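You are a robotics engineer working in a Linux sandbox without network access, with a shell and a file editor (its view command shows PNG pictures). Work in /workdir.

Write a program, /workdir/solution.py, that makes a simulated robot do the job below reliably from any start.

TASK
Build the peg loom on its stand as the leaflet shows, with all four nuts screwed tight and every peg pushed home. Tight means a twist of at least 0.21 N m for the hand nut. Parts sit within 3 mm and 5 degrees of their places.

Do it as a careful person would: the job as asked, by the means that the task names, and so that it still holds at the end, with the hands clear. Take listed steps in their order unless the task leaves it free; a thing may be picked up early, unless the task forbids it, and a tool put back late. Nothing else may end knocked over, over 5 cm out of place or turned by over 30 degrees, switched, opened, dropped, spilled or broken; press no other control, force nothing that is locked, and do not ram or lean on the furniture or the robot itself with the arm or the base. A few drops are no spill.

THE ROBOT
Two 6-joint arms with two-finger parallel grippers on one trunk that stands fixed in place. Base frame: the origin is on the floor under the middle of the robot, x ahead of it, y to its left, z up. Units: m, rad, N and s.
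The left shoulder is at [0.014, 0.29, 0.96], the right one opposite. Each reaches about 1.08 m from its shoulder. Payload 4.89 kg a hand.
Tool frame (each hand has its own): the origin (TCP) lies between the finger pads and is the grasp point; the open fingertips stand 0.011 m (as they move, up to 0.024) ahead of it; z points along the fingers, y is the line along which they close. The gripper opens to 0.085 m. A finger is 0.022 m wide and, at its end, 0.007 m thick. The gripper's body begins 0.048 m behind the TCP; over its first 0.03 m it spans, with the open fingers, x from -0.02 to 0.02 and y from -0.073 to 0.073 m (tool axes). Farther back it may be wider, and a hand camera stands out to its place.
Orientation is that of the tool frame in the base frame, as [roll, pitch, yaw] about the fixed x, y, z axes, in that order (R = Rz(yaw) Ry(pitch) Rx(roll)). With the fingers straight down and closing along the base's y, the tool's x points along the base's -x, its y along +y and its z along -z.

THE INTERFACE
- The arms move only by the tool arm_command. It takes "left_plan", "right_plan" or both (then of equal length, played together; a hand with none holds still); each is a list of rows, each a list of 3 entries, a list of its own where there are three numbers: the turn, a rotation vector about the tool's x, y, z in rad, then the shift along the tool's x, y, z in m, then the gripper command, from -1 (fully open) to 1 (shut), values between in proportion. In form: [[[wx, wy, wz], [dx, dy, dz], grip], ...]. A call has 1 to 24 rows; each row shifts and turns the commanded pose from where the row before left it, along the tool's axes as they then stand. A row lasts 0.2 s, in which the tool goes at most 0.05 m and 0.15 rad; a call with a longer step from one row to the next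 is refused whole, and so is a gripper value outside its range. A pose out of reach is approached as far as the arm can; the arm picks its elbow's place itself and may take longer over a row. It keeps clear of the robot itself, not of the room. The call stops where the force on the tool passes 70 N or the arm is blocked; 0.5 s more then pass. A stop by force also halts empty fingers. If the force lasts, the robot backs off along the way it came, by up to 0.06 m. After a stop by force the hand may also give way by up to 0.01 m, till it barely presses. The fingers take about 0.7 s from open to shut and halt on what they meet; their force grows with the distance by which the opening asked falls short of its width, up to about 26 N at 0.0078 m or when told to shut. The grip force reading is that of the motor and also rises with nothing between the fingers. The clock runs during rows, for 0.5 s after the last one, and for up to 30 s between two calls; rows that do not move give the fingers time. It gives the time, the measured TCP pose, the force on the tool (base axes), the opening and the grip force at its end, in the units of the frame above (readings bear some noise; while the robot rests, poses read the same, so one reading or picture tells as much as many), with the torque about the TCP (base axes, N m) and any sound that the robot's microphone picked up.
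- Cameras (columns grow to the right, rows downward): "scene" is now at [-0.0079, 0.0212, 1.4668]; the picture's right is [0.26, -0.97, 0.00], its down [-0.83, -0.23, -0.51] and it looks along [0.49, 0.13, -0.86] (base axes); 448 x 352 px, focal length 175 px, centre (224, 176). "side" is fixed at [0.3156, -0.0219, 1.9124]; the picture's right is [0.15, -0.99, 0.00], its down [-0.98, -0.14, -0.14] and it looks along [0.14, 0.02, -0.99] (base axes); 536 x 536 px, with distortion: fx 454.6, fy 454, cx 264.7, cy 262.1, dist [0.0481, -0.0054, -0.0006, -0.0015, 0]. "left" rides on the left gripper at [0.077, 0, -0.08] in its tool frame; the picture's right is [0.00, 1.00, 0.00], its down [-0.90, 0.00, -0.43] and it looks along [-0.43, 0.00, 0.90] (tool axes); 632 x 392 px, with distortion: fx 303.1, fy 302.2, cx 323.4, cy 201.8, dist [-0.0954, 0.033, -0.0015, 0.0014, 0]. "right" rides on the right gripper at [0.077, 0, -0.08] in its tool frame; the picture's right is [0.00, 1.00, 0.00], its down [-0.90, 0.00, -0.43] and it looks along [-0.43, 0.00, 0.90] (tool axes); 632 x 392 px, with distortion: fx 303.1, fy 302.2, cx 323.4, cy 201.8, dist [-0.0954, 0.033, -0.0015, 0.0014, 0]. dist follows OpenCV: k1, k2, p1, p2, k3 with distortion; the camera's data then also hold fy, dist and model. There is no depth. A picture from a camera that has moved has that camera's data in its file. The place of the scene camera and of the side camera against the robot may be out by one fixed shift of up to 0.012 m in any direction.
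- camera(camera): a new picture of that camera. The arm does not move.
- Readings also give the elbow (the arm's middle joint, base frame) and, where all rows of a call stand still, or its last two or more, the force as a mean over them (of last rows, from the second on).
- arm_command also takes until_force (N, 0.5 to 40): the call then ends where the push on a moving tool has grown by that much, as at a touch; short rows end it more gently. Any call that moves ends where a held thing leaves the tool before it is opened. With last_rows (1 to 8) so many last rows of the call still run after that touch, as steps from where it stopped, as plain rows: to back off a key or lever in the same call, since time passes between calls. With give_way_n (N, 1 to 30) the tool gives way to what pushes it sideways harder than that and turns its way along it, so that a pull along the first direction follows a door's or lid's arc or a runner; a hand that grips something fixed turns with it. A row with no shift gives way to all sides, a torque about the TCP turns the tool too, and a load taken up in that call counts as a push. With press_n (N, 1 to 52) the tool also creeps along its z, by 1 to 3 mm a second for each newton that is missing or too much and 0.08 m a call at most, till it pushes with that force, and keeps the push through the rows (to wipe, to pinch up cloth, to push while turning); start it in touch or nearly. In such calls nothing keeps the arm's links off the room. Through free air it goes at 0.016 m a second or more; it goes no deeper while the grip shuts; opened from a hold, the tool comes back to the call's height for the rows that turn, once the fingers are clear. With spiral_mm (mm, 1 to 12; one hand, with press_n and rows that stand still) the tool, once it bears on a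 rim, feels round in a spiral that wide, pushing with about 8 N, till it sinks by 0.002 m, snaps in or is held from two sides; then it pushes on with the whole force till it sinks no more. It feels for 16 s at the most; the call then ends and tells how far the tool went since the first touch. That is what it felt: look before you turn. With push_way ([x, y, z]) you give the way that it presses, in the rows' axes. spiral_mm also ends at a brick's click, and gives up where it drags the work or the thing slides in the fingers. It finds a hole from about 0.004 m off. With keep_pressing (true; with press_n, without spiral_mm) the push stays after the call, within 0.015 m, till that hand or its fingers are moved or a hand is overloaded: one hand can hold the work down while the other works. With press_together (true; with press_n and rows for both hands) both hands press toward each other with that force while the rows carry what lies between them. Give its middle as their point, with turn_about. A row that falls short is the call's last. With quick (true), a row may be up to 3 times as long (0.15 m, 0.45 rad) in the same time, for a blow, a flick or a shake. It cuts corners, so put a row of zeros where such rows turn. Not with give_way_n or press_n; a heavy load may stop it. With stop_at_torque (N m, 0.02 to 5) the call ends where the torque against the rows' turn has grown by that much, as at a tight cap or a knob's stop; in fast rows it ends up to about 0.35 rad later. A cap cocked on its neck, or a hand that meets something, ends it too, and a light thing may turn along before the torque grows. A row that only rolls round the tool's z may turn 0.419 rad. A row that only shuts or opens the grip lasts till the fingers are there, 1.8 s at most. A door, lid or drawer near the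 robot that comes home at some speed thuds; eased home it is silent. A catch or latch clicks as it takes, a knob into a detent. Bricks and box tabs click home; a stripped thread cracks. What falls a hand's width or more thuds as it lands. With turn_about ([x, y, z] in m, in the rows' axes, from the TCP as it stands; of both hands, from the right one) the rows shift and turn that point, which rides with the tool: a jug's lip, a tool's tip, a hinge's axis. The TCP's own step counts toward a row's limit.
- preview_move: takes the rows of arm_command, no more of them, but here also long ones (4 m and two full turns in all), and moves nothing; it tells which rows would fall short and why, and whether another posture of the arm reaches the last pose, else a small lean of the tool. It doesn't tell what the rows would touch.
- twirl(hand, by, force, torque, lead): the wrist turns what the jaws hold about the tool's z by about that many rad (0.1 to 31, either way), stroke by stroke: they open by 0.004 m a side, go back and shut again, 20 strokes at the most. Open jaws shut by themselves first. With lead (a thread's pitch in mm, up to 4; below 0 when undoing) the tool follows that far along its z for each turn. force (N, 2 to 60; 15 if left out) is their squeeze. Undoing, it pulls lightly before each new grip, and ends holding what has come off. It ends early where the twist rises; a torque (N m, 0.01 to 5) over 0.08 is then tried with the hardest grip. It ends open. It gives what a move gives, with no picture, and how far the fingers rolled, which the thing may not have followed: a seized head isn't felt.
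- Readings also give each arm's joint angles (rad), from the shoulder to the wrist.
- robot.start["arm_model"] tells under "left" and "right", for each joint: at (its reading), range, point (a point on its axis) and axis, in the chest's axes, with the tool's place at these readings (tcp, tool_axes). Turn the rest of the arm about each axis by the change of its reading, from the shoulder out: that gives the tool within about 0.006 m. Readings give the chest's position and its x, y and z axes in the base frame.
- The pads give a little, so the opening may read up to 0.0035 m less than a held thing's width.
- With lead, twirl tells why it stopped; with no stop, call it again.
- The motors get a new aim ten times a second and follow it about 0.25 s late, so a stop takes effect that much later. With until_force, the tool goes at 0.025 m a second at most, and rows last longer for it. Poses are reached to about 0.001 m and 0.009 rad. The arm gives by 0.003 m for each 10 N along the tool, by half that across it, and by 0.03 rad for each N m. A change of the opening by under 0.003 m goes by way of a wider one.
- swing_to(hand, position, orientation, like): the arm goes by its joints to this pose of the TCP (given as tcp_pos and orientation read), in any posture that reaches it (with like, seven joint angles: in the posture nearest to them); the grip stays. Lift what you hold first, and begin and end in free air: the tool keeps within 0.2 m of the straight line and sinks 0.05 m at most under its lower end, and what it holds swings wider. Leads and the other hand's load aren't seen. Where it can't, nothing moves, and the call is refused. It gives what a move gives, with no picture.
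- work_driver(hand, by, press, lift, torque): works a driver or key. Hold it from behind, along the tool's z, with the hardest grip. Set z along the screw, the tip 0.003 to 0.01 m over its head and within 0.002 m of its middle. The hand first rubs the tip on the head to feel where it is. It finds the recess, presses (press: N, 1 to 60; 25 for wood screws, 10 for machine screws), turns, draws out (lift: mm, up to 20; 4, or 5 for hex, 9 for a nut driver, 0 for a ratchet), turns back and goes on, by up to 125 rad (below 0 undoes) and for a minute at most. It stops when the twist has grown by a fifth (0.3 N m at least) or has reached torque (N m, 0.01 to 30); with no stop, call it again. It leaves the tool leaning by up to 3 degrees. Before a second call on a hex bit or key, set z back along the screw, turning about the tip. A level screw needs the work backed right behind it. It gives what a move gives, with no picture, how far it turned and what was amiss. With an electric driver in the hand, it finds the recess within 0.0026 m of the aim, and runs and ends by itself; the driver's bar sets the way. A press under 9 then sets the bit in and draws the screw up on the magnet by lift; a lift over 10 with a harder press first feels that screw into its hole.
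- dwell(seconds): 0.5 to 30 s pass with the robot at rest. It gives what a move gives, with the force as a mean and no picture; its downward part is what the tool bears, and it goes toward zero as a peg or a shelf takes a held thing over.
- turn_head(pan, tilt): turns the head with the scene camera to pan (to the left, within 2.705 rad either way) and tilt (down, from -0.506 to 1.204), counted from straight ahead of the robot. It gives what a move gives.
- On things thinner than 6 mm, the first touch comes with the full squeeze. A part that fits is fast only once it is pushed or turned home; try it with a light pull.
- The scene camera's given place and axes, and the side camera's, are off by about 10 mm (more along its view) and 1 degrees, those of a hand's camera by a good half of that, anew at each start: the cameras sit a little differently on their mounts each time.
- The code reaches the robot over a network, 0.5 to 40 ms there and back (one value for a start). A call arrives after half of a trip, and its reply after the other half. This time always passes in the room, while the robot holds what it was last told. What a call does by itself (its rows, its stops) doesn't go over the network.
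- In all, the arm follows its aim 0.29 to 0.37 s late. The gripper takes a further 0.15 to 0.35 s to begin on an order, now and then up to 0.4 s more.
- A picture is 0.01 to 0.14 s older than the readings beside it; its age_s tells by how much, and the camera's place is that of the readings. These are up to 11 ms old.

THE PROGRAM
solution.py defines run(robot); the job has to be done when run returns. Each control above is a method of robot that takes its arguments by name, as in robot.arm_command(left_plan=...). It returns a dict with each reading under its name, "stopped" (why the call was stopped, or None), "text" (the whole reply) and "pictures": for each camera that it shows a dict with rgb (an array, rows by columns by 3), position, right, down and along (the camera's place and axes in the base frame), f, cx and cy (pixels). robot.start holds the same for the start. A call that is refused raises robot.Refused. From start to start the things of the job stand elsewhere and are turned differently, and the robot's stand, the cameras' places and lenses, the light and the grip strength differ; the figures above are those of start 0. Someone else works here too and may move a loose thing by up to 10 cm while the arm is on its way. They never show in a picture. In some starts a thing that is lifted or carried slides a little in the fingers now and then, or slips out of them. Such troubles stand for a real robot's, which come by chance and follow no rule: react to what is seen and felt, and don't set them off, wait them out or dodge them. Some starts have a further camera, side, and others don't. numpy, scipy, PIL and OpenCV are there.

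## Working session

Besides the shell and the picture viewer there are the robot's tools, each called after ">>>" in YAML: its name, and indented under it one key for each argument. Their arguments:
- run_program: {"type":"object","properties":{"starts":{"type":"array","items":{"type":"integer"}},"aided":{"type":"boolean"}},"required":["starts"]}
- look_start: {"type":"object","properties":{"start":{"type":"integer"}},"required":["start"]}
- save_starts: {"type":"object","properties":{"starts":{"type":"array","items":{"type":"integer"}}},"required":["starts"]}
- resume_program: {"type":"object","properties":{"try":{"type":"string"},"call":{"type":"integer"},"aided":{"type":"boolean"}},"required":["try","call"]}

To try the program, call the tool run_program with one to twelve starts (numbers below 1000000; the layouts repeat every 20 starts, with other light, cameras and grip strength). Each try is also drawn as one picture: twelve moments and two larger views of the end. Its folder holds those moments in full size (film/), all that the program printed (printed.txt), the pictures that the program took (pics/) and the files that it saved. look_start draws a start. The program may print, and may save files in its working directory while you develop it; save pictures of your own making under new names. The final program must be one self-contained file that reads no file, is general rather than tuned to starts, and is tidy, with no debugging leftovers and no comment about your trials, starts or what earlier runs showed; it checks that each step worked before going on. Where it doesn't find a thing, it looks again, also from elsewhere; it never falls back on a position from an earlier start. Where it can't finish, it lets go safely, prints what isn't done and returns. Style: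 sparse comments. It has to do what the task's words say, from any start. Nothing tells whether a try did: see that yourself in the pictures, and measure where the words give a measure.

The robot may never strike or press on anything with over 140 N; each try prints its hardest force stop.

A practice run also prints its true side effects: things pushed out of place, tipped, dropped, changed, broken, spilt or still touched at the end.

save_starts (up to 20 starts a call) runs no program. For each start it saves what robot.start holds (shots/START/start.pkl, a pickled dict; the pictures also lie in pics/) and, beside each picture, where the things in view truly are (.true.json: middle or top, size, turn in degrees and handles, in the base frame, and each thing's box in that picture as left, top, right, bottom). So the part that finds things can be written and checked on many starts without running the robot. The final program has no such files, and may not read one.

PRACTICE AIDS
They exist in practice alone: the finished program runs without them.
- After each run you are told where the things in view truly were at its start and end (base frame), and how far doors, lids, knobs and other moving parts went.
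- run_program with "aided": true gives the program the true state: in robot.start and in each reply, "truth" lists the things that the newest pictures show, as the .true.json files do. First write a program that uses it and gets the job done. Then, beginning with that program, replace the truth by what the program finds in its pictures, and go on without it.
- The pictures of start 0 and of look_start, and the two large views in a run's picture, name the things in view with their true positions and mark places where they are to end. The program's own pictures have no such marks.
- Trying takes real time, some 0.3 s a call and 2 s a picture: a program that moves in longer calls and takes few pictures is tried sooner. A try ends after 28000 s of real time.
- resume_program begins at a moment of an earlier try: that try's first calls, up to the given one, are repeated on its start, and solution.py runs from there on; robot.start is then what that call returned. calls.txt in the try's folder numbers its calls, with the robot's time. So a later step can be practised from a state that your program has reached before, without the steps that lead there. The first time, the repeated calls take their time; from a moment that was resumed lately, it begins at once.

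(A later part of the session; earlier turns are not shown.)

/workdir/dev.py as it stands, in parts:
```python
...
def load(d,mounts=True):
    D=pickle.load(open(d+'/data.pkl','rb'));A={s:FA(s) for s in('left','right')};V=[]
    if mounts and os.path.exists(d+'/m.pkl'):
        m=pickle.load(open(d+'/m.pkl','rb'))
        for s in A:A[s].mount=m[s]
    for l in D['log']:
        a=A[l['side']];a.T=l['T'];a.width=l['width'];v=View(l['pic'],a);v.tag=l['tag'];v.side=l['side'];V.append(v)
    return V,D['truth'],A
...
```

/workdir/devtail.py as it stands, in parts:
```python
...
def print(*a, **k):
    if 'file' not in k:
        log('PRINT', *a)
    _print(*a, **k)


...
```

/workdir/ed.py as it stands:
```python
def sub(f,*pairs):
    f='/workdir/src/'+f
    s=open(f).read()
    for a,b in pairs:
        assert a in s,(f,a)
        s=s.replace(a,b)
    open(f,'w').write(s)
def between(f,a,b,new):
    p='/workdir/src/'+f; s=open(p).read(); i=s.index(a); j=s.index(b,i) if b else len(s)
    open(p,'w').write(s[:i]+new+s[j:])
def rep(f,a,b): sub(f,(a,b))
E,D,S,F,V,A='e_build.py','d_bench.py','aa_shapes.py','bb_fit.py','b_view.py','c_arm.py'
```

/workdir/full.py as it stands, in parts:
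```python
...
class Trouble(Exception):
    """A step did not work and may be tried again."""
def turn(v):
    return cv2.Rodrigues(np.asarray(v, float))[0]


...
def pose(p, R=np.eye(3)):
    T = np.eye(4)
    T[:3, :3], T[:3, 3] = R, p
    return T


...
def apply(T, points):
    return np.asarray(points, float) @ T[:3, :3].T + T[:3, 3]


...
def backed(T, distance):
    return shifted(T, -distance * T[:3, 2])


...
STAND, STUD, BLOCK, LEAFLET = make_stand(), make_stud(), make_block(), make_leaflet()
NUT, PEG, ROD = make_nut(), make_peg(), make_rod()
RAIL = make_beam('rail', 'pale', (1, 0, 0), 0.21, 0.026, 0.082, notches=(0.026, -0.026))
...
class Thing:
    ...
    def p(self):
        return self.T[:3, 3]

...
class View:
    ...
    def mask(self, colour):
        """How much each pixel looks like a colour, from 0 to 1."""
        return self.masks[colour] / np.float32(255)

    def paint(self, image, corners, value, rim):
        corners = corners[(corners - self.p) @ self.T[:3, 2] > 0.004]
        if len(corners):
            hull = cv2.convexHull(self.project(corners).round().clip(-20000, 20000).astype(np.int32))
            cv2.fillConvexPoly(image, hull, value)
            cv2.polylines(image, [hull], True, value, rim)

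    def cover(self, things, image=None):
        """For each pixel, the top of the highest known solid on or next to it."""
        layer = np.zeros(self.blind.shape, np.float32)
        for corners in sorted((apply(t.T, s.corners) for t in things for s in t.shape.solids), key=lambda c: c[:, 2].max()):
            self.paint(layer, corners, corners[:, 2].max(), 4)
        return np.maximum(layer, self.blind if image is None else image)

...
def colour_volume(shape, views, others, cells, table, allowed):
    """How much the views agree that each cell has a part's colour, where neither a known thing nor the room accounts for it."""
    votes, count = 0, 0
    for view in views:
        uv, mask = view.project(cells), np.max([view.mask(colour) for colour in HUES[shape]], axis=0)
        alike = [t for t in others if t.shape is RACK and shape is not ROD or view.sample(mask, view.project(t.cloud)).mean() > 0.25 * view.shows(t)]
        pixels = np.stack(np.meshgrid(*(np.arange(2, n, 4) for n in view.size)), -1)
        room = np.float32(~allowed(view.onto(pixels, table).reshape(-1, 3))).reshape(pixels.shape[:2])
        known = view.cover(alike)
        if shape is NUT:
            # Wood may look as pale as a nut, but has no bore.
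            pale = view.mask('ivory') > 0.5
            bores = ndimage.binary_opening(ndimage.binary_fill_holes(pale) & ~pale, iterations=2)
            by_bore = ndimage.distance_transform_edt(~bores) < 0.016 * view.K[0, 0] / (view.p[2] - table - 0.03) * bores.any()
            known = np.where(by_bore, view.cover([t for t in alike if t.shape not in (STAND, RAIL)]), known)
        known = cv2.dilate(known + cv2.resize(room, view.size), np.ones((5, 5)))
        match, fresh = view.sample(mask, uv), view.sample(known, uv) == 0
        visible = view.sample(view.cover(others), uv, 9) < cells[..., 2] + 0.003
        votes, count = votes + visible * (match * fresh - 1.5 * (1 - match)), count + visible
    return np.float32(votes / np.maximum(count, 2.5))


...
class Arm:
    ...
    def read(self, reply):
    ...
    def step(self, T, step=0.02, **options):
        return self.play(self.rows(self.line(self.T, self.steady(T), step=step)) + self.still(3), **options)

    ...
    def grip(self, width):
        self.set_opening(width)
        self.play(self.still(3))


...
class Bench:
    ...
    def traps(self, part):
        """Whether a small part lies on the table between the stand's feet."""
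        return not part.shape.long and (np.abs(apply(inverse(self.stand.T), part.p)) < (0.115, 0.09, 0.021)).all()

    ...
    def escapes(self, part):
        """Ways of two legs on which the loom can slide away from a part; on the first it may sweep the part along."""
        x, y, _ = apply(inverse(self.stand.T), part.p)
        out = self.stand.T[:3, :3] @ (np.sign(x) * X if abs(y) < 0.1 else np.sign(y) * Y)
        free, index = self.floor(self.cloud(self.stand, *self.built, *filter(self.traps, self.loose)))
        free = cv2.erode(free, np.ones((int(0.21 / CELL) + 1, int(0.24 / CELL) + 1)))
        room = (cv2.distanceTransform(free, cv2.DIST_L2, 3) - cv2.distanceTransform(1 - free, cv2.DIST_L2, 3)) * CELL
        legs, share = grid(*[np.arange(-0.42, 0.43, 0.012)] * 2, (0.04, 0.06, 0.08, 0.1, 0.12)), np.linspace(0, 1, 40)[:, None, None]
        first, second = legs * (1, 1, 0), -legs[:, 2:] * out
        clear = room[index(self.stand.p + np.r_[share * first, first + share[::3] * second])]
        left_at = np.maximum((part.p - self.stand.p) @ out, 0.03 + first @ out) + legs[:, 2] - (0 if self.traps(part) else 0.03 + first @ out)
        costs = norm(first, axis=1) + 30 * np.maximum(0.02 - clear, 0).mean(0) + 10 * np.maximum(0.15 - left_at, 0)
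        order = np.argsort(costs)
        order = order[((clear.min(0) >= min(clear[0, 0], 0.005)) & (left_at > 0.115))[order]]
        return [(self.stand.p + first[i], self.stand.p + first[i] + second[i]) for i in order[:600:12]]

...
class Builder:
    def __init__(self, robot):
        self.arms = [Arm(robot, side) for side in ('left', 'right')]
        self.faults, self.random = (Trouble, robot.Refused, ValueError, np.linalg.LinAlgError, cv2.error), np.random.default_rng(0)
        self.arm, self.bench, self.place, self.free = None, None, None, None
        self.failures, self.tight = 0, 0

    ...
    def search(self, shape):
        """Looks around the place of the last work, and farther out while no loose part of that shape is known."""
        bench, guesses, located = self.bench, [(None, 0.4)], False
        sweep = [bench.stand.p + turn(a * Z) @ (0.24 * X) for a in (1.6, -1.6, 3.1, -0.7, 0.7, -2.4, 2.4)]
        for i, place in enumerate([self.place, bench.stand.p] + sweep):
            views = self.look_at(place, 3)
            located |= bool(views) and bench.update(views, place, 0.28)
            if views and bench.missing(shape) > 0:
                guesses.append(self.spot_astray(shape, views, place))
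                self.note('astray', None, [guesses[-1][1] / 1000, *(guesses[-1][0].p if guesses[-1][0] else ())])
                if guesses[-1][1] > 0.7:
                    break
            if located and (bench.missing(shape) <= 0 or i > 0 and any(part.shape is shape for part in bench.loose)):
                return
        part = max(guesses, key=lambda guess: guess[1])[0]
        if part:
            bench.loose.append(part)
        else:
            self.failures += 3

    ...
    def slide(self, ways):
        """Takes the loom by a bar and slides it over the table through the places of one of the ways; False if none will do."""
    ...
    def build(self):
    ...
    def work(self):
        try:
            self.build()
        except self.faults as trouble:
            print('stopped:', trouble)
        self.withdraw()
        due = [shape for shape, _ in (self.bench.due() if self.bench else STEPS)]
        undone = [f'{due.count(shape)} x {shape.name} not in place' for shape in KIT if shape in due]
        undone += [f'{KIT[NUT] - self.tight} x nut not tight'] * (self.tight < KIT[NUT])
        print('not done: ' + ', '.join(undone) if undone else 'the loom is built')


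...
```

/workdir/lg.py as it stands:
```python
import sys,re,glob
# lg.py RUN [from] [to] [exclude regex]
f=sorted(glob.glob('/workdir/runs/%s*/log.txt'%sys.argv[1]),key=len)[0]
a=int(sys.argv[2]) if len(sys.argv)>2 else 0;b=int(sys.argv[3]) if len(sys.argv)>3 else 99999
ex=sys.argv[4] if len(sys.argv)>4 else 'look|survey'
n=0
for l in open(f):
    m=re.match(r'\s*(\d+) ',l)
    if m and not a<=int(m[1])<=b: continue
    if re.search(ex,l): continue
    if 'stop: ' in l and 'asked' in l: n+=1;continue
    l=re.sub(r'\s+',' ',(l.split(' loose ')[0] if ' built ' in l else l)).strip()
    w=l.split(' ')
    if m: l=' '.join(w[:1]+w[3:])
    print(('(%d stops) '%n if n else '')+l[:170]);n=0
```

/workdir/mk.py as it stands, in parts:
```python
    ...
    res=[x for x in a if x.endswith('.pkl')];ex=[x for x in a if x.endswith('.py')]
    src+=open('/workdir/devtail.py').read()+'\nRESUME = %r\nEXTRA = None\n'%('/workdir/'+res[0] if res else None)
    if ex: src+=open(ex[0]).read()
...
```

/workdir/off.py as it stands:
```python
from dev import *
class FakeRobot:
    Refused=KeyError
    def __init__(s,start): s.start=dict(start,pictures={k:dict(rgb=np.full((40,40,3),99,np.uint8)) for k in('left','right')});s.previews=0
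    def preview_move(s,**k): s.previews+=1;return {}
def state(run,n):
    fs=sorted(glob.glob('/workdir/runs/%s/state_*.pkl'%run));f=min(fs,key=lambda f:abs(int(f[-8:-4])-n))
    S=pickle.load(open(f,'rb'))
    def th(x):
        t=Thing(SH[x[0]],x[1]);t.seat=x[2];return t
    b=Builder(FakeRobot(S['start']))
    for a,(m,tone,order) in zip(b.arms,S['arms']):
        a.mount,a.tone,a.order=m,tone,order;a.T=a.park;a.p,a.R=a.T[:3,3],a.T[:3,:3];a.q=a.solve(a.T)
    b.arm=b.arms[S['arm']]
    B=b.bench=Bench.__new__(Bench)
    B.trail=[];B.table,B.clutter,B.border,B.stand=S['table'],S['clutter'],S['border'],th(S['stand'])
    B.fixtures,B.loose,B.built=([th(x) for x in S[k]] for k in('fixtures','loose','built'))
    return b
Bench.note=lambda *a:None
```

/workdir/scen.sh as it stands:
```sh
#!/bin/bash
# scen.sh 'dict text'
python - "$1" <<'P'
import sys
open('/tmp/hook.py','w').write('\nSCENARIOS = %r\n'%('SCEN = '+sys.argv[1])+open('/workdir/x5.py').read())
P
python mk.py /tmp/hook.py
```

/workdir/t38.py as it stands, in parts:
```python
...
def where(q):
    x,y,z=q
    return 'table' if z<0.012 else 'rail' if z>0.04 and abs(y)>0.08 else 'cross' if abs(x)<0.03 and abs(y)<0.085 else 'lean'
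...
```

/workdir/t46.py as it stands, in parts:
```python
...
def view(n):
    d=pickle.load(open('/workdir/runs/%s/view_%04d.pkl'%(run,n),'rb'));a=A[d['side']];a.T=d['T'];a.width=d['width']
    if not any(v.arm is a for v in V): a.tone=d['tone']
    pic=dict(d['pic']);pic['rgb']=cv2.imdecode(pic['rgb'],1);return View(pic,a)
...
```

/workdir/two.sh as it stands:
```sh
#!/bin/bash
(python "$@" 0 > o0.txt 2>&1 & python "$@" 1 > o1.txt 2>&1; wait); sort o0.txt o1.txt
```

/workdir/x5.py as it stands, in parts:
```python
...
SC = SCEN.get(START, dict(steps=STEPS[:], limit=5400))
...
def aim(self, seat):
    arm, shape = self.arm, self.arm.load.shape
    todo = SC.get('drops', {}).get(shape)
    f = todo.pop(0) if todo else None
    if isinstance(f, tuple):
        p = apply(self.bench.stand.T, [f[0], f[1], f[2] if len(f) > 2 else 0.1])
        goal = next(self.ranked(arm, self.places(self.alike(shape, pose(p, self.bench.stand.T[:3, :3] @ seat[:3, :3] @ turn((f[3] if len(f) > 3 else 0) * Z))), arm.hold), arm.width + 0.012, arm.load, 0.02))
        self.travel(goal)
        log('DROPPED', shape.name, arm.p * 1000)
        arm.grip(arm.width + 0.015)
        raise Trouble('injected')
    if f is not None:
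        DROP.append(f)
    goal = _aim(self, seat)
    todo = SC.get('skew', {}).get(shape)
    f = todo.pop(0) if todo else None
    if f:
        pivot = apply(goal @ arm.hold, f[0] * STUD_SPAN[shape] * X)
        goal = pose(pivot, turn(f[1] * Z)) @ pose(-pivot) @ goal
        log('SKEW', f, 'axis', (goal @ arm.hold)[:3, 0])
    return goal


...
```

```bash
cd /workdir && python - <<'EOF'
from ed import *
between(F,"        known = view.cover(alike)\n","        known = cv2.dilate(known",'''        known = view.cover(alike)
        if shape is NUT:
            # Wood may look as pale as a nut, but it has no bore.
            known = np.where(view.by_bore(table + 0.03), view.cover([t for t in alike if t.shape not in (STAND, RAIL)]), known)
''')
rep(V,"    def paint(self,",'''    def by_bore(self, z):
        """The pixels within a nut's radius of a hole in something pale at that height."""
        pale = self.mask('ivory') > 0.5
        bores = ndimage.binary_opening(ndimage.binary_fill_holes(pale) & ~pale, iterations=2)
        return bores.any() & (ndimage.distance_transform_edt(~bores) < NUT.half[0] * self.K[0, 0] / (self.p[2] - z))

    def paint(self,''')
rep(D,"left_at = np.maximum((part.p - self.stand.p) @ out, 0.03 + first @ out) + legs[:, 2] - (0 if self.traps(part) else 0.03 + first @ out)",
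 "left_at = np.maximum((part.p - self.stand.p - first) @ out, 0.03) + legs[:, 2] - 0.03 * (not self.traps(part))")
EOF
cat > t50.py <<'EOF'
from off import *
k=int(sys.argv[1])
seen=set();runs=[]
for d in sorted(glob.glob('/workdir/runs/0[34]*_start*'))[::-1]:
    run=d.split('/')[-1];lay=int(run.split('start')[1])%20
    fs=sorted(glob.glob(d+'/state_*.pkl'))
    if lay in seen or len(fs)<5: continue
    S=pickle.load(open(fs[-1],'rb'))
    if len(S['built'])<4: continue
    seen.add(lay);runs.append((lay,run,[int(f[-8:-4]) for f in fs if len(pickle.load(open(f,'rb'))['built'])==4][0]))
for lay,run,n in sorted(runs)[k::2]:
    b=state(run,n);B=b.bench;out=[]
    for x in (0.045,-0.045):
        part=Thing(NUT,pose(apply(B.stand.T,[x,0.02,0.009])),True);B.loose.append(part)
        ways=B.escapes(part)
        b.take=lambda *a:(_ for _ in ()).throw(Trouble('ok'))
        W=[];solve=b.arms[0].reaches
        ok=None
        for i,w in enumerate(ways):
            try: b.slide([w])
            except Trouble: ok=i;break
            if i>6: 
                try: b.slide(ways)
                except Trouble: ok=99
                break
        w=ways[min(ok,len(ways)-1)] if ok is not None else None
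        out.append('%2d ways ok %s %s'%(len(ways),ok,None if w is None else (np.r_[(w[0]-B.stand.p)@B.stand.T[:3,:2],(w[1]-w[0])@B.stand.T[:3,0]]*1000).round()))
        B.loose.remove(part)
    print('%2d'%lay,run,' | '.join(out))
EOF
time ./two.sh t50.py
```

```text
 0 037_start60  7 ways ok 0 [  10.  312. -120.] |  0 ways ok None None
 1 034_start21 27 ways ok 0 [  94.   63. -120.] | 36 ways ok 0 [ 12.  12. 100.]
 2 038_start62 19 ways ok 0 [  84.   -4. -120.] | 47 ways ok 0 [  0.  -0. 120.]
 3 038_start63 10 ways ok 0 [  58.  210. -120.] | 10 ways ok 0 [-61. 228. 120.]
 4 037_start64 12 ways ok 0 [  97.   -4. -120.] | 33 ways ok 0 [  0.  -0. 120.]
 5 037_start65 17 ways ok 0 [ -16.  263. -100.] | 14 ways ok 0 [-16. 263. 120.]
 6 038_start66 30 ways ok 0 [  37.  204. -120.] | 18 ways ok 0 [-83. 228. 120.]
 7 038_start67 26 ways ok 0 [ 107.   85. -120.] | 42 ways ok 0 [ -0.  36. 100.]
 8 038_start68 15 ways ok 0 [  22.  252. -120.] |  2 ways ok 0 [ 21. 324. 120.]
 9 037_start69 36 ways ok 0 [  94.   63. -120.] | 50 ways ok 0 [ 10.  60. 100.]
10 040_start90 15 ways ok 0 [  95.  216. -120.] | 19 ways ok 0 [ 47. 228.  60.]
11 040_start91 26 ways ok 0 [  34.  275. -120.] |  8 ways ok 0 [-63. 254. 120.]
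12 040_start92 13 ways ok 0 [  13.  264. -120.] |  5 ways ok 0 [12. -0. 60.]
13 040_start93 14 ways ok 0 [  -0.  288. -120.] |  1 ways ok 0 [-60. 336. 100.]
14 040_start94 33 ways ok 0 [  -6.  216. -100.] |  4 ways ok 0 [-49.  35. 100.]
15 040_start95 24 ways ok 0 [-37. 201. -80.] |  0 ways ok None None
16 040_start96 20 ways ok 0 [  22.  252. -120.] | 11 ways ok 0 [-39. 300. 120.]
17 040_start97 12 ways ok 0 [  18.  263. -120.] |  3 ways ok 0 [-13. 332. 120.]
18 037_start78 15 ways ok 0 [  25.  263. -120.] | 10 ways ok 0 [25. 11. 60.]
19 040_start99 20 ways ok 0 [ -13.  240. -100.] |  1 ways ok 0 [-77. 308. 120.]
real	0m31.265s
user	0m54.685s
sys	0m2.561s
```

```bash
cd /workdir && python - <<'EOF'
from ed import *
rep(E,'''                if guesses[-1][1] > 0.7:
                    break
''','''                if max(sure for _, sure in guesses) > (0.58 if i else 0.7):
                    break
''')
rep(E,'''        self.faults, self.random = (Trouble, robot.Refused, ValueError, np.linalg.LinAlgError, cv2.error), np.random.default_rng(0)
''','''        self.faults = (Trouble, robot.Refused, ValueError, LookupError, RuntimeError, np.linalg.LinAlgError, cv2.error)
        self.random = np.random.default_rng(0)
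''')
rep(E,'''            self.build()
        except self.faults as trouble:''','''            self.build()
        except Exception as trouble:''')
s=open('/workdir/x5.py').read()
s=s.replace("turn((f[3] if len(f) > 3 else 0) * Z))), arm.hold)","turn((f[3] if len(f) > 3 else 0) * Z) @ turn((f[4] if len(f) > 4 else 0) * X))), arm.hold)")
s=s.replace("""        arm.grip(arm.width + 0.015)
        raise Trouble('injected')""","""        part, arm.load = arm.load, None
        arm.grip(arm.width + 0.015)
        arm.step(backed(arm.T, 0.05))
        arm.grip(0)
        arm.load = part
        raise Trouble('injected')""")
s+='''

if SC.get('force'):
    _extract, _uncover = Builder.extract, Builder.uncover
    both = lambda self, part: sum(t.shape is ROD for t in self.bench.built) == 2 and any(t.shape is ROD and cKDTree(t.cloud).query(part.p)[0] < 0.04 for t in self.bench.built)
    Builder.extract = lambda self, part: False if both(self, part) else _extract(self, part)
    Builder.uncover = lambda self, part: False if both(self, part) else _uncover(self, part)
'''
open('/workdir/x5.py','w').write(s)
d=open('/workdir/devtail.py').read()
open('/workdir/devtail.py','w').write(d)
EOF
./scen.sh '{160: dict(steps=R_+B_+N_[:1]+D_+P_[:4], force=1, drops={PEG:[None,(0.0,0.02,0.075,0,0.6),None,(0.0,-0.03,0.075,0,0.6)]}, limit=4800), 161: dict(steps=R_+B_+N_[:1]+D_+P_[:9], force=1, drops={PEG:[None]*7+[(0.0,0.0,0.085,0,0.5)]}, limit=4800), 162: dict(steps=R_+B_+N_[:1]+D_+P_[:4], drops={PEG:[(-0.05,0.0,0.075,0,0.5),None,(0.0,0.03,0.075,0,0.6),None,(0.0,-0.02,0.075,0,0.6)]}, limit=4800), 163: dict(steps=R_+B_+N_, drops={NUT:[(0.0,-0.1,0.08),None,None,(-0.045,0.03,0.08)]}, limit=4800), 164: dict(steps=R_+B_+N_[:2]+D_+P_[:2], drops={ROD:[(0.0,0.0,0.11,0.7),None,(0.01,0.02,0.1,0.15)]}, limit=4800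)}' && python lint.py | grep -v "unused local"; : > mon.txt; pkill -f "seq 1 400"; (nohup sh -c 'for i in $(seq 1 2000); do echo $(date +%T) $(free -m | sed -n 2p) >> /workdir/mon.txt; sleep 15; done' >/dev/null 2>&1 &)
```

```text
2239 lines
undefined SCEN top
undefined PROXY log
undefined PROXY _install
undefined BUILDER look
undefined PROXY look
undefined PROXY run
undefined BUILDER run
unused globals ['ACROSS', 'run', '_look', 'R_', 'B_', 'N_', 'D_', 'P_']
never set set()
never read {'truth', '__init__', '__getattr__'}
```

>>> run_program:
  starts: [160,161,162,163,164,165,166,167,168,169]
  aided: true

```text
start 160: the program ran to its end; ended at 1221 s after 586 calls; force stops 0; side effects: none; picture: runs/041_start160/film.png
truly, at the start (base frame, m): loom stand middle [0.492, 0.11, 0.773], turned -90.0 degrees; notched rail middle [0.504, 0.284, 0.749], turned 168.0 degrees; peg bar middle [0.444, 0.354, 0.749], turned -2.0 degrees; lease rod middle [0.301, 0.163, 0.758], turned -89.0 degrees; warp peg middle [0.302, -0.248, 0.76], turned -75.0 degrees; warp peg middle [0.655, -0.158, 0.76], turned -60.0 degrees; warp peg middle [0.378, -0.239, 0.76], turned -24.0 degrees; warp peg middle [0.275, -0.198, 0.76], turned -45.0 degrees; warp peg middle [0.421, -0.181, 0.76], turned 166.0 degrees; notched rail middle [0.507, 0.426, 0.749], turned 2.0 degrees; peg bar middle [0.452, 0.495, 0.749], turned 10.0 degrees; lease rod middle [0.345, 0.164, 0.758], turned -89.0 degrees; warp peg middle [0.641, -0.195, 0.76], turned 171.0 degrees; warp peg middle [0.606, -0.256, 0.76], turned -65.0 degrees; warp peg middle [0.436, -0.255, 0.76], turned -75.0 degrees; warp peg middle [0.373, -0.16, 0.76], turned 7.0 degrees
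truly, at the end (base frame, m): loom stand middle [0.493, 0.11, 0.773], turned -90.0 degrees; notched rail middle [0.493, 0.211, 0.769], turned 180.0 degrees; peg bar middle [0.575, 0.111, 0.787], turned -90.0 degrees; lease rod middle [0.467, 0.111, 0.775], turned -90.0 degrees; warp peg middle [0.302, -0.248, 0.76], turned -75.0 degrees; warp peg middle [0.575, 0.049, 0.802], turned -42.0 degrees; warp peg middle [0.378, -0.239, 0.76], turned -24.0 degrees; warp peg middle [0.275, -0.198, 0.76], turned -45.0 degrees; warp peg middle [0.468, 0.46, 0.746], turned 49.0 degrees; notched rail middle [0.494, 0.011, 0.769], turned 0.0 degrees; peg bar middle [0.412, 0.111, 0.787], turned -90.0 degrees; lease rod middle [0.52, 0.111, 0.775], turned -90.0 degrees; warp peg middle [0.575, 0.08, 0.802], turned -151.0 degrees; warp peg middle [0.575, 0.142, 0.802], turned -44.0 degrees; warp peg middle [0.436, -0.255, 0.76], turned -75.0 degrees; warp peg middle [0.575, 0.111, 0.802], turned 39.0 degrees
trying again: injected
trying again: injected
not done: 3 x nut not tight

start 161: the program ran to its end; ended at 1495 s after 755 calls; force stops 0; side effects: none; picture: runs/041_start161/film.png
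truly, at the start (base frame, m): loom stand middle [0.522, 0.174, 0.773], turned -92.0 degrees; notched rail middle [0.465, 0.337, 0.749], turned 1.0 degrees; peg bar middle [0.669, 0.423, 0.749], turned -166.0 degrees; lease rod middle [0.323, 0.178, 0.758], turned -86.0 degrees; warp peg middle [0.488, -0.17, 0.76], turned -115.0 degrees; warp peg middle [0.5, 0.028, 0.76], turned 51.0 degrees; warp peg middle [0.354, -0.064, 0.76], turned 116.0 degrees; warp peg middle [0.673, -0.157, 0.76], turned 173.0 degrees; warp peg middle [0.637, -0.035, 0.76], turned -173.0 degrees; notched rail middle [0.512, 0.557, 0.749], turned 180.0 degrees; peg bar middle [0.608, 0.499, 0.749], turned -1.0 degrees; lease rod middle [0.367, 0.18, 0.758], turned -86.0 degrees; warp peg middle [0.67, 0.01, 0.76], turned 157.0 degrees; warp peg middle [0.371, -0.104, 0.76], turned -116.0 degrees; warp peg middle [0.628, -0.099, 0.76], turned -111.0 degrees; warp peg middle [0.733, -0.22, 0.76], turned 146.0 degrees
truly, at the end (base frame, m): loom stand middle [0.523, 0.175, 0.773], turned -92.0 degrees; notched rail middle [0.527, 0.274, 0.769], turned -2.0 degrees; peg bar middle [0.604, 0.171, 0.787], turned 88.0 degrees; lease rod middle [0.497, 0.175, 0.775], turned -92.0 degrees; warp peg middle [0.442, 0.21, 0.802], turned 112.0 degrees; warp peg middle [0.603, 0.14, 0.802], turned 66.0 degrees; warp peg middle [0.439, 0.117, 0.802], turned 121.0 degrees; warp peg middle [0.441, 0.179, 0.802], turned 156.0 degrees; warp peg middle [0.604, 0.171, 0.802], turned -155.0 degrees; notched rail middle [0.519, 0.075, 0.769], turned 177.0 degrees; peg bar middle [0.441, 0.179, 0.787], turned -92.0 degrees; lease rod middle [0.549, 0.174, 0.775], turned 88.0 degrees; warp peg middle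 [0.602, 0.109, 0.802], turned 161.0 degrees; warp peg middle [0.44, 0.148, 0.802], turned -81.0 degrees; warp peg middle [0.606, 0.202, 0.802], turned -69.0 degrees; warp peg middle [0.733, -0.22, 0.76], turned 146.0 degrees
trying again: injected
trying again: the rod was not caught squarely
not done: 3 x nut not tight

start 162: the program ran to its end; ended at 1718 s after 942 calls; force stops 0; side effects: none; picture: runs/041_start162/film.png
truly, at the start (base frame, m): loom stand middle [0.479, 0.205, 0.773], turned -178.0 degrees; notched rail middle [0.431, 0.357, 0.749], turned -176.0 degrees; peg bar middle [0.402, 0.408, 0.749], turned 0.0 degrees; lease rod middle [0.244, 0.15, 0.758], turned -107.0 degrees; warp peg middle [0.595, -0.186, 0.76], turned 149.0 degrees; warp peg middle [0.339, -0.136, 0.76], turned -21.0 degrees; warp peg middle [0.293, -0.137, 0.76], turned 166.0 degrees; warp peg middle [0.365, -0.079, 0.76], turned 9.0 degrees; warp peg middle [0.549, -0.027, 0.76], turned -148.0 degrees; notched rail middle [0.337, 0.472, 0.749], turned 0.0 degrees; peg bar middle [0.4, 0.536, 0.749], turned -9.0 degrees; lease rod middle [0.286, 0.138, 0.758], turned -107.0 degrees; warp peg middle [0.319, -0.085, 0.76], turned -137.0 degrees; warp peg middle [0.354, -0.225, 0.76], turned -111.0 degrees; warp peg middle [0.383, -0.143, 0.76], turned 135.0 degrees; warp peg middle [0.241, -0.085, 0.76], turned -58.0 degrees
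truly, at the end (base frame, m): loom stand middle [0.48, 0.207, 0.773], turned -178.0 degrees; notched rail middle [0.38, 0.202, 0.769], turned 93.0 degrees; peg bar middle [0.476, 0.288, 0.787], turned 2.0 degrees; lease rod middle [0.481, 0.18, 0.775], turned 2.0 degrees; warp peg middle [0.595, -0.186, 0.76], turned 149.0 degrees; warp peg middle [0.445, 0.287, 0.802], turned 29.0 degrees; warp peg middle [0.293, -0.137, 0.76], turned 166.0 degrees; warp peg middle [0.538, 0.291, 0.802], turned 73.0 degrees; warp peg middle [0.45, 0.53, 0.746], turned -7.0 degrees; notched rail middle [0.58, 0.21, 0.769], turned -87.0 degrees; peg bar middle [0.483, 0.125, 0.787], turned 2.0 degrees; lease rod middle [0.479, 0.232, 0.775], turned -178.0 degrees; warp peg middle [0.579, 0.033, 0.747], turned -96.0 degrees; warp peg middle [0.354, -0.225, 0.76], turned -111.0 degrees; warp peg middle [0.476, 0.289, 0.802], turned -153.0 degrees; warp peg middle [0.355, 0.479, 0.747], turned 100.0 degrees
trying again: injected
trying again: injected
trying again: injected
trying again: the rod was not caught squarely
not done: 3 x nut not tight

start 163: the program ran to its end; ended at 1480 s after 735 calls; force stops 0; side effects: none; picture: runs/041_start163/film.png
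truly, at the start (base frame, m): loom stand middle [0.477, 0.118, 0.773], turned -81.0 degrees; notched rail middle [0.39, 0.282, 0.749], turned 0.0 degrees; peg bar middle [0.408, 0.344, 0.749], turned 1.0 degrees; lease rod middle [0.22, 0.127, 0.758], turned -96.0 degrees; warp peg middle [0.537, -0.149, 0.76], turned 32.0 degrees; warp peg middle [0.581, -0.264, 0.76], turned -72.0 degrees; warp peg middle [0.381, -0.095, 0.76], turned -25.0 degrees; warp peg middle [0.341, -0.261, 0.76], turned -102.0 degrees; warp peg middle [0.387, -0.146, 0.76], turned 122.0 degrees; notched rail middle [0.368, 0.395, 0.749], turned 3.0 degrees; peg bar middle [0.402, 0.493, 0.749], turned 22.0 degrees; lease rod middle [0.264, 0.123, 0.758], turned -96.0 degrees; warp peg middle [0.58, -0.075, 0.76], turned 61.0 degrees; warp peg middle [0.24, -0.047, 0.76], turned 155.0 degrees; warp peg middle [0.344, -0.23, 0.76], turned 91.0 degrees; warp peg middle [0.358, -0.191, 0.76], turned 70.0 degrees
truly, at the end (base frame, m): loom stand middle [0.479, 0.118, 0.773], turned -82.0 degrees; notched rail middle [0.467, 0.216, 0.769], turned 7.0 degrees; peg bar middle [0.56, 0.129, 0.787], turned -83.0 degrees; lease rod middle [0.22, 0.127, 0.758], turned -96.0 degrees; warp peg middle [0.537, -0.149, 0.76], turned 32.0 degrees; warp peg middle [0.581, -0.264, 0.76], turned -72.0 degrees; warp peg middle [0.381, -0.095, 0.76], turned -25.0 degrees; warp peg middle [0.341, -0.261, 0.76], turned -102.0 degrees; warp peg middle [0.387, -0.146, 0.76], turned 122.0 degrees; notched rail middle [0.493, 0.018, 0.769], turned 8.0 degrees; peg bar middle [0.398, 0.106, 0.787], turned -83.0 degrees; lease rod middle [0.264, 0.123, 0.758], turned -96.0 degrees; warp peg middle [0.58,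 -0.075, 0.76], turned 61.0 degrees; warp peg middle [0.24, -0.047, 0.76], turned 155.0 degrees; warp peg middle [0.344, -0.23, 0.76], turned 91.0 degrees; warp peg middle [0.358, -0.191, 0.76], turned 70.0 degrees
trying again: injected
trying again: injected
the loom is built

start 164: the program ran to its end; ended at 379 s after 162 calls; force stops 0; side effects: pressed on wide window with the arm or base; picture: runs/041_start164/film.png
truly, at the start (base frame, m): loom stand middle [0.525, 0.139, 0.773], turned -4.0 degrees; notched rail middle [0.44, 0.282, 0.749], turned 0.0 degrees; peg bar middle [0.479, 0.33, 0.749], turned -3.0 degrees; lease rod middle [0.318, 0.132, 0.758], turned -92.0 degrees; warp peg middle [0.258, -0.261, 0.76], turned 132.0 degrees; warp peg middle [0.424, -0.14, 0.76], turned 72.0 degrees; warp peg middle [0.61, -0.076, 0.76], turned 19.0 degrees; warp peg middle [0.459, -0.022, 0.76], turned -72.0 degrees; warp peg middle [0.431, -0.259, 0.76], turned 118.0 degrees; notched rail middle [0.509, 0.514, 0.749], turned 6.0 degrees; peg bar middle [0.437, 0.414, 0.749], turned 11.0 degrees; lease rod middle [0.362, 0.131, 0.758], turned -92.0 degrees; warp peg middle [0.508, -0.01, 0.76], turned 177.0 degrees; warp peg middle [0.393, -0.027, 0.76], turned -89.0 degrees; warp peg middle [0.336, -0.112, 0.76], turned -130.0 degrees; warp peg middle [0.602, -0.014, 0.76], turned 108.0 degrees
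truly, at the end (base frame, m): loom stand middle [0.525, 0.14, 0.773], turned -5.0 degrees; notched rail middle [0.426, 0.148, 0.769], turned -95.0 degrees; peg bar middle [0.479, 0.33, 0.749], turned -2.0 degrees; lease rod middle [0.318, 0.132, 0.758], turned -92.0 degrees; warp peg middle [0.258, -0.261, 0.76], turned 132.0 degrees; warp peg middle [0.424, -0.14, 0.76], turned 72.0 degrees; warp peg middle [0.61, -0.076, 0.76], turned 19.0 degrees; warp peg middle [0.459, -0.022, 0.76], turned -72.0 degrees; warp peg middle [0.431, -0.259, 0.76], turned 118.0 degrees; notched rail middle [0.511, 0.507, 0.749], turned 4.0 degrees; peg bar middle [0.437, 0.414, 0.749], turned 11.0 degrees; lease rod middle [0.362, 0.131, 0.758], turned -92.0 degrees; warp peg middle [0.508, -0.01, 0.76], turned 177.0 degrees; warp peg middle [0.393, -0.027, 0.76], turned -89.0 degrees; warp peg middle [0.336, -0.112, 0.76], turned -130.0 degrees; warp peg middle [0.602, -0.014, 0.76], turned 108.0 degrees
trying again: the rail has slipped out
trying again: stopped in row 15 (left hand): the arm was blocked; the commanded pose is now the measured one
trying again: stopped in row 4 (left hand): the arm was blocked (hand on something outside); the commanded pose is now the measured one
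trying again: stopped in row 4 (left hand): the arm was blocked; the commanded pose is now the measured one
trying again: stopped in row 3 (left hand): the arm was blocked (hand on something outside); the commanded pose is now the measured one
trying again: stopped in row 15 (left hand): the arm was blocked (hand on something outside); the commanded pose is now the measured one
trying again: stopped in row 4 (left hand): the arm was blocked (hand on something outside); the commanded pose is now the measured one
trying again: stopped in row 4 (left hand): the arm was blocked; the commanded pose is now the measured one
trying again: stopped in row 3 (left hand): the arm was blocked (hand on something outside); the commanded pose is now the measured one
trying again: stopped in row 15 (left hand): the arm was blocked (hand on something outside); the commanded pose is now the measured one
trying again: stopped in row 4 (left hand): the arm was blocked (hand on something outside); the commanded pose is now the measured one
stopped: gave up on a rail
while withdrawing: stopped in row 4 (left hand): the arm was blocked; the commanded pose is now the measured one
while withdrawing: stopped in row 3 (left hand): the arm was blocked (hand on something outside); the commanded pose is now the measured one
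not done: 1 x rail not in place, 2 x bar not in place, 2 x rod not in place, 2 x nut not in place, 2 x peg not in place, 4 x nut not tight

start 165: the program ran to its end; ended at 2045 s after 1058 calls; force stops 0; side effects: none; picture: runs/041_start165/film.png
truly, at the start (base frame, m): loom stand middle [0.485, 0.217, 0.773], turned -94.0 degrees; notched rail middle [0.39, 0.382, 0.749], turned 0.0 degrees; peg bar middle [0.394, 0.439, 0.749], turned -7.0 degrees; lease rod middle [0.261, 0.233, 0.758], turned -99.0 degrees; warp peg middle [0.268, 0.003, 0.76], turned 81.0 degrees; warp peg middle [0.306, -0.081, 0.76], turned -73.0 degrees; warp peg middle [0.348, -0.08, 0.76], turned -148.0 degrees; warp peg middle [0.591, -0.127, 0.76], turned 24.0 degrees; warp peg middle [0.366, 0.023, 0.76], turned 44.0 degrees; notched rail middle [0.337, 0.516, 0.749], turned 7.0 degrees; peg bar middle [0.495, 0.601, 0.749], turned -10.0 degrees; lease rod middle [0.304, 0.226, 0.758], turned -99.0 degrees; warp peg middle [0.573, 0.026, 0.76], turned -56.0 degrees; warp peg middle [0.424, -0.186, 0.76], turned -21.0 degrees; warp peg middle [0.34, -0.043, 0.76], turned -148.0 degrees; warp peg middle [0.542, -0.127, 0.76], turned -58.0 degrees
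truly, at the end (base frame, m): loom stand middle [0.487, 0.22, 0.773], turned -94.0 degrees; notched rail middle [0.494, 0.32, 0.769], turned -4.0 degrees; peg bar middle [0.569, 0.215, 0.787], turned -94.0 degrees; lease rod middle [0.46, 0.223, 0.775], turned -94.0 degrees; warp peg middle [0.401, 0.164, 0.802], turned 104.0 degrees; warp peg middle [0.406, 0.226, 0.802], turned -40.0 degrees; warp peg middle [0.403, 0.195, 0.802], turned -111.0 degrees; warp peg middle [0.569, 0.214, 0.802], turned 57.0 degrees; warp peg middle [0.567, 0.183, 0.802], turned 74.0 degrees; notched rail middle [0.48, 0.121, 0.769], turned -4.0 degrees; peg bar middle [0.406, 0.226, 0.787], turned -94.0 degrees; lease rod middle [0.512, 0.219, 0.775], turned -94.0 degrees; warp peg middle [0.411, 0.288, 0.802], turned -68.0 degrees; warp peg middle [0.408, 0.257, 0.802], turned 22.0 degrees; warp peg middle [0.571, 0.246, 0.802], turned -104.0 degrees; warp peg middle [0.573, 0.277, 0.802], turned -40.0 degrees
trying again: the bar has slipped out
trying again: the bar is not in its place
trying again: no loose peg is in sight
the loom is built

start 166: the program ran to its end; ended at 1614 s after 874 calls; force stops 0; side effects: none; picture: runs/041_start166/film.png
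truly, at the start (base frame, m): loom stand middle [0.574, 0.174, 0.773], turned -90.0 degrees; notched rail middle [0.582, 0.338, 0.749], turned -6.0 degrees; peg bar middle [0.538, 0.395, 0.749], turned -2.0 degrees; lease rod middle [0.334, 0.161, 0.758], turned -82.0 degrees; warp peg middle [0.314, -0.013, 0.76], turned 138.0 degrees; warp peg middle [0.655, -0.061, 0.76], turned -150.0 degrees; warp peg middle [0.407, -0.072, 0.76], turned 44.0 degrees; warp peg middle [0.668, 0.017, 0.76], turned 119.0 degrees; warp peg middle [0.381, -0.03, 0.76], turned 18.0 degrees; notched rail middle [0.559, 0.484, 0.749], turned -9.0 degrees; peg bar middle [0.494, 0.562, 0.749], turned -5.0 degrees; lease rod middle [0.377, 0.167, 0.758], turned -82.0 degrees; warp peg middle [0.495, -0.186, 0.746], turned 92.0 degrees; warp peg middle [0.63, -0.172, 0.76], turned -86.0 degrees; warp peg middle [0.632, 0.015, 0.76], turned -117.0 degrees; warp peg middle [0.43, -0.127, 0.76], turned 135.0 degrees
truly, at the end (base frame, m): loom stand middle [0.575, 0.175, 0.773], turned -90.0 degrees; notched rail middle [0.575, 0.276, 0.769], turned 0.0 degrees; peg bar middle [0.657, 0.175, 0.787], turned -90.0 degrees; lease rod middle [0.549, 0.176, 0.775], turned -90.0 degrees; warp peg middle [0.493, 0.145, 0.802], turned 169.0 degrees; warp peg middle [0.657, 0.175, 0.802], turned -138.0 degrees; warp peg middle [0.493, 0.114, 0.802], turned 56.0 degrees; warp peg middle [0.656, 0.114, 0.802], turned 106.0 degrees; warp peg middle [0.657, 0.237, 0.802], turned 37.0 degrees; notched rail middle [0.574, 0.076, 0.769], turned 0.0 degrees; peg bar middle [0.493, 0.176, 0.787], turned -90.0 degrees; lease rod middle [0.601, 0.176, 0.775], turned -90.0 degrees; warp peg middle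 [0.493, 0.238, 0.802], turned 139.0 degrees; warp peg middle [0.493, 0.207, 0.802], turned -64.0 degrees; warp peg middle [0.656, 0.144, 0.802], turned -104.0 degrees; warp peg middle [0.493, 0.176, 0.802], turned 165.0 degrees
the loom is built

start 167: the program ran to its end; ended at 1754 s after 958 calls; force stops 0; side effects: none; picture: runs/041_start167/film.png
truly, at the start (base frame, m): loom stand middle [0.42, 0.282, 0.773], turned -91.0 degrees; notched rail middle [0.329, 0.44, 0.749], turned -1.0 degrees; peg bar middle [0.323, 0.506, 0.749], turned 0.0 degrees; lease rod middle [0.22, 0.263, 0.758], turned -96.0 degrees; warp peg middle [0.579, 0.164, 0.76], turned -2.0 degrees; warp peg middle [0.579, 0.069, 0.76], turned -6.0 degrees; warp peg middle [0.227, 0.006, 0.76], turned 175.0 degrees; warp peg middle [0.33, -0.133, 0.76], turned 149.0 degrees; warp peg middle [0.555, -0.015, 0.76], turned 122.0 degrees; notched rail middle [0.444, 0.575, 0.749], turned -2.0 degrees; peg bar middle [0.502, 0.634, 0.749], turned -6.0 degrees; lease rod middle [0.264, 0.258, 0.758], turned -96.0 degrees; warp peg middle [0.638, -0.099, 0.76], turned 90.0 degrees; warp peg middle [0.213, 0.09, 0.76], turned 152.0 degrees; warp peg middle [0.564, 0.102, 0.76], turned 96.0 degrees; warp peg middle [0.345, 0.106, 0.76], turned 34.0 degrees
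truly, at the end (base frame, m): loom stand middle [0.42, 0.284, 0.773], turned -92.0 degrees; notched rail middle [0.423, 0.384, 0.769], turned -2.0 degrees; peg bar middle [0.501, 0.281, 0.787], turned -92.0 degrees; lease rod middle [0.394, 0.285, 0.775], turned -92.0 degrees; warp peg middle [0.499, 0.219, 0.802], turned -2.0 degrees; warp peg middle [0.501, 0.281, 0.802], turned 12.0 degrees; warp peg middle [0.336, 0.255, 0.802], turned -147.0 degrees; warp peg middle [0.34, 0.348, 0.802], turned -162.0 degrees; warp peg middle [0.503, 0.343, 0.802], turned 163.0 degrees; notched rail middle [0.416, 0.183, 0.769], turned -2.0 degrees; peg bar middle [0.337, 0.287, 0.787], turned -92.0 degrees; lease rod middle [0.446, 0.284, 0.775], turned -92.0 degrees; warp peg middle [0.337, 0.287, 0.802], turned 110.0 degrees; warp peg middle [0.335, 0.224, 0.802], turned 176.0 degrees; warp peg middle [0.5, 0.25, 0.802], turned 113.0 degrees; warp peg middle [0.502, 0.312, 0.802], turned 61.0 degrees
trying again: the bar has slipped out
trying again: the nut is not where it was
the loom is built

start 168: the program ran to its end; ended at 1501 s after 802 calls; force stops 0; side effects: none; picture: runs/041_start168/film.png
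truly, at the start (base frame, m): loom stand middle [0.459, 0.218, 0.773], turned -91.0 degrees; notched rail middle [0.39, 0.382, 0.749], turned 0.0 degrees; peg bar middle [0.409, 0.433, 0.749], turned -3.0 degrees; lease rod middle [0.249, 0.218, 0.758], turned -96.0 degrees; warp peg middle [0.292, -0.085, 0.76], turned -140.0 degrees; warp peg middle [0.659, -0.087, 0.76], turned -54.0 degrees; warp peg middle [0.228, -0.064, 0.76], turned -125.0 degrees; warp peg middle [0.614, -0.074, 0.76], turned -62.0 degrees; warp peg middle [0.238, -0.027, 0.76], turned -108.0 degrees; notched rail middle [0.558, 0.491, 0.749], turned 176.0 degrees; peg bar middle [0.396, 0.571, 0.749], turned 177.0 degrees; lease rod middle [0.293, 0.213, 0.758], turned -96.0 degrees; warp peg middle [0.35, 0.034, 0.76], turned -150.0 degrees; warp peg middle [0.557, 0.071, 0.76], turned 62.0 degrees; warp peg middle [0.525, 0.015, 0.76], turned 72.0 degrees; warp peg middle [0.284, 0.069, 0.76], turned 2.0 degrees
truly, at the end (base frame, m): loom stand middle [0.458, 0.22, 0.773], turned -91.0 degrees; notched rail middle [0.459, 0.319, 0.769], turned -1.0 degrees; peg bar middle [0.539, 0.218, 0.787], turned -91.0 degrees; lease rod middle [0.431, 0.219, 0.775], turned -91.0 degrees; warp peg middle [0.375, 0.191, 0.802], turned -115.0 degrees; warp peg middle [0.377, 0.284, 0.802], turned -30.0 degrees; warp peg middle [0.376, 0.222, 0.802], turned -90.0 degrees; warp peg middle [0.541, 0.28, 0.802], turned -23.0 degrees; warp peg middle [0.374, 0.16, 0.802], turned -70.0 degrees; notched rail middle [0.455, 0.12, 0.769], turned 179.0 degrees; peg bar middle [0.376, 0.222, 0.787], turned 89.0 degrees; lease rod middle [0.483, 0.218, 0.775], turned -91.0 degrees; warp peg middle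 [0.539, 0.218, 0.802], turned -121.0 degrees; warp peg middle [0.538, 0.156, 0.802], turned 65.0 degrees; warp peg middle [0.539, 0.187, 0.802], turned 125.0 degrees; warp peg middle [0.54, 0.249, 0.802], turned 36.0 degrees
the loom is built

start 169: the program ran to its end; ended at 1606 s after 849 calls; force stops 0; side effects: none; picture: runs/041_start169/film.png
truly, at the start (base frame, m): loom stand middle [0.478, 0.209, 0.773], turned -92.0 degrees; notched rail middle [0.388, 0.39, 0.749], turned -174.0 degrees; peg bar middle [0.433, 0.448, 0.749], turned -1.0 degrees; lease rod middle [0.29, 0.21, 0.758], turned -90.0 degrees; warp peg middle [0.613, 0.064, 0.76], turned -170.0 degrees; warp peg middle [0.422, -0.142, 0.76], turned 171.0 degrees; warp peg middle [0.278, -0.006, 0.76], turned -40.0 degrees; warp peg middle [0.28, 0.062, 0.76], turned 97.0 degrees; warp peg middle [0.347, 0.042, 0.76], turned 126.0 degrees; notched rail middle [0.44, 0.5, 0.749], turned 0.0 degrees; peg bar middle [0.376, 0.574, 0.749], turned 167.0 degrees; lease rod middle [0.334, 0.21, 0.758], turned -90.0 degrees; warp peg middle [0.338, -0.104, 0.76], turned -47.0 degrees; warp peg middle [0.626, -0.004, 0.76], turned -39.0 degrees; warp peg middle [0.284, -0.081, 0.76], turned 160.0 degrees; warp peg middle [0.44, -0.039, 0.76], turned -111.0 degrees
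truly, at the end (base frame, m): loom stand middle [0.477, 0.21, 0.773], turned -92.0 degrees; notched rail middle [0.481, 0.31, 0.769], turned 178.0 degrees; peg bar middle [0.559, 0.207, 0.787], turned -92.0 degrees; lease rod middle [0.452, 0.211, 0.775], turned -92.0 degrees; warp peg middle [0.557, 0.145, 0.802], turned -169.0 degrees; warp peg middle [0.397, 0.244, 0.802], turned -163.0 degrees; warp peg middle [0.393, 0.151, 0.802], turned -9.0 degrees; warp peg middle [0.561, 0.269, 0.802], turned 134.0 degrees; warp peg middle [0.559, 0.207, 0.802], turned 151.0 degrees; notched rail middle [0.474, 0.11, 0.769], turned -2.0 degrees; peg bar middle [0.396, 0.213, 0.787], turned 88.0 degrees; lease rod middle [0.503, 0.209, 0.775], turned -92.0 degrees; warp peg middle [0.395, 0.213, 0.802], turned -20.0 degrees; warp peg middle [0.558, 0.176, 0.802], turned -28.0 degrees; warp peg middle [0.395, 0.182, 0.802], turned -174.0 degrees; warp peg middle [0.56, 0.238, 0.802], turned -84.0 degrees
the loom is built
```

```bash
cd /workdir; awk '{print $4}' mon.txt | sort -n | tail -1; python lg.py 041_start164 50 170 'seat ' | cut -c1-210 | head -90
```

```text
3766
51 look left 21
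58 width [25.8]
59 lift [-0.3 -0.4 0.9]
61 look left 22
61 hold q0.54 m0.98 n205 [ 0.6 -0. -1.12 1.94]
61 loom w0.87 q0.99 m0.50 n357 [-0.16 -0.24 -1.21]
69 above [-0.06 0.57 -3.11 -1.35 -1.41]
73 insert [ 0.04 0.37 -0.18 -0.8 1.9 8.9 ]
74 harder [-0.18 -1.9 1.6 10.3 ]
80 look left 23
80 loom w0.71 q0.85 m0.50 n441 [-0.01 0.44 -0.48]
80 seated q0.97 m0.96 n218 [0.02 0.66 0. ]
80 install rail [ 0. -100.] built 1
80 take left rail at [509.57 514.59 748.99] slack 0.014
82 look left 24
88 width [26.1]
89 ! install the rail has slipped out
89 PRINT trying again: the rail has slipped out
89 free_hand
91 search
91 survey
93 look left 25
95 look left 26
97 look left 27
97 update
97 survey
99 look left 28
101 look left 29
103 look left 30
103 update
103 loom w0.73 q0.84 m0.68 n1641 [ 0.1 -0.01 -4.26]
103 install rail [ 0. -100.] built 1
106 overturn
106 take left rail at [510.59 507.74 748.99] slack 0.014
107 stop: stopped in row 15 (left hand): the arm was blocked; the commanded pose is now the measured one {}
107 ! take stopped in row 15 (left hand): the arm was blocked; the commanded pose is now the measured one
107 ! overturn stopped in row 15 (left hand): the arm was blocked; the commanded pose is now the measured one
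107 ! install stopped in row 15 (left hand): the arm was blocked; the commanded pose is now the measured one
107 PRINT trying again: stopped in row 15 (left hand): the arm was blocked; the commanded pose is now the measured one
107 free_hand
109 stop: stopped in row 4 (left hand): the arm was blocked (hand on something outside); the commanded pose is now the measured one {}
109 ! free_hand stopped in row 4 (left hand): the arm was blocked (hand on something outside); the commanded pose is now the measured one
109 PRINT trying again: stopped in row 4 (left hand): the arm was blocked (hand on something outside); the commanded pose is now the measured one
109 free_hand
111 stop: stopped in row 4 (left hand): the arm was blocked; the commanded pose is now the measured one {}
111 ! free_hand stopped in row 4 (left hand): the arm was blocked; the commanded pose is now the measured one
111 PRINT trying again: stopped in row 4 (left hand): the arm was blocked; the commanded pose is now the measured one
111 free_hand
113 stop: stopped in row 3 (left hand): the arm was blocked (hand on something outside); the commanded pose is now the measured one {}
113 ! free_hand stopped in row 3 (left hand): the arm was blocked (hand on something outside); the commanded pose is now the measured one
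113 PRINT trying again: stopped in row 3 (left hand): the arm was blocked (hand on something outside); the commanded pose is now the measured one
113 free_hand
115 search
115 survey
117 look left 31
119 look left 32
121 look left 33
121 update
121 survey
123 look left 34
125 look left 35
127 look left 36
127 update
127 loom w0.73 q0.84 m0.69 n1649 [-0.13 -0.08 0.21]
127 install rail [ 0. -100.] built 1
130 overturn
130 take left rail at [510.6 507.66 748.99] slack 0.014
131 stop: stopped in row 15 (left hand): the arm was blocked (hand on something outside); the commanded pose is now the measured one {}
131 ! take stopped in row 15 (left hand): the arm was blocked (hand on something outside); the commanded pose is now the measured one
131 ! overturn stopped in row 15 (left hand): the arm was blocked (hand on something outside); the commanded pose is now the measured one
131 ! install stopped in row 15 (left hand): the arm was blocked (hand on something outside); the commanded pose is now the measured one
131 PRINT trying again: stopped in row 15 (left hand): the arm was blocked (hand on something outside); the commanded pose is now the measured one
131 free_hand
133 stop: stopped in row 4 (left hand): the arm was blocked (hand on something outside); the commanded pose is now the measured one {}
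133 ! free_hand stopped in row 4 (left hand): the arm was blocked (hand on something outside); the commanded pose is now the measured one
133 PRINT trying again: stopped in row 4 (left hand): the arm was blocked (hand on something outside); the commanded pose is now the measured one
133 free_hand
135 stop: stopped in row 4 (left hand): the arm was blocked; the commanded pose is now the measured one {}
135 ! free_hand stopped in row 4 (left hand): the arm was blocked; the commanded pose is now the measured one
135 PRINT trying again: stopped in row 4 (left hand): the arm was blocked; the commanded pose is now the measured one
135 free_hand
137 stop: stopped in row 3 (left hand): the arm was blocked (hand on something outside); the commanded pose is now the measured one {}
137 ! free_hand stopped in row 3 (left hand): the arm was blocked (hand on something outside); the commanded pose is now the measured one
137 PRINT trying again: stopped in row 3 (left hand): the arm was blocked (hand on something outside); the commanded pose is now the measured one
137 free_hand
139 search
139 survey
141 look left 37
143 look left 38
145 look left 39
```

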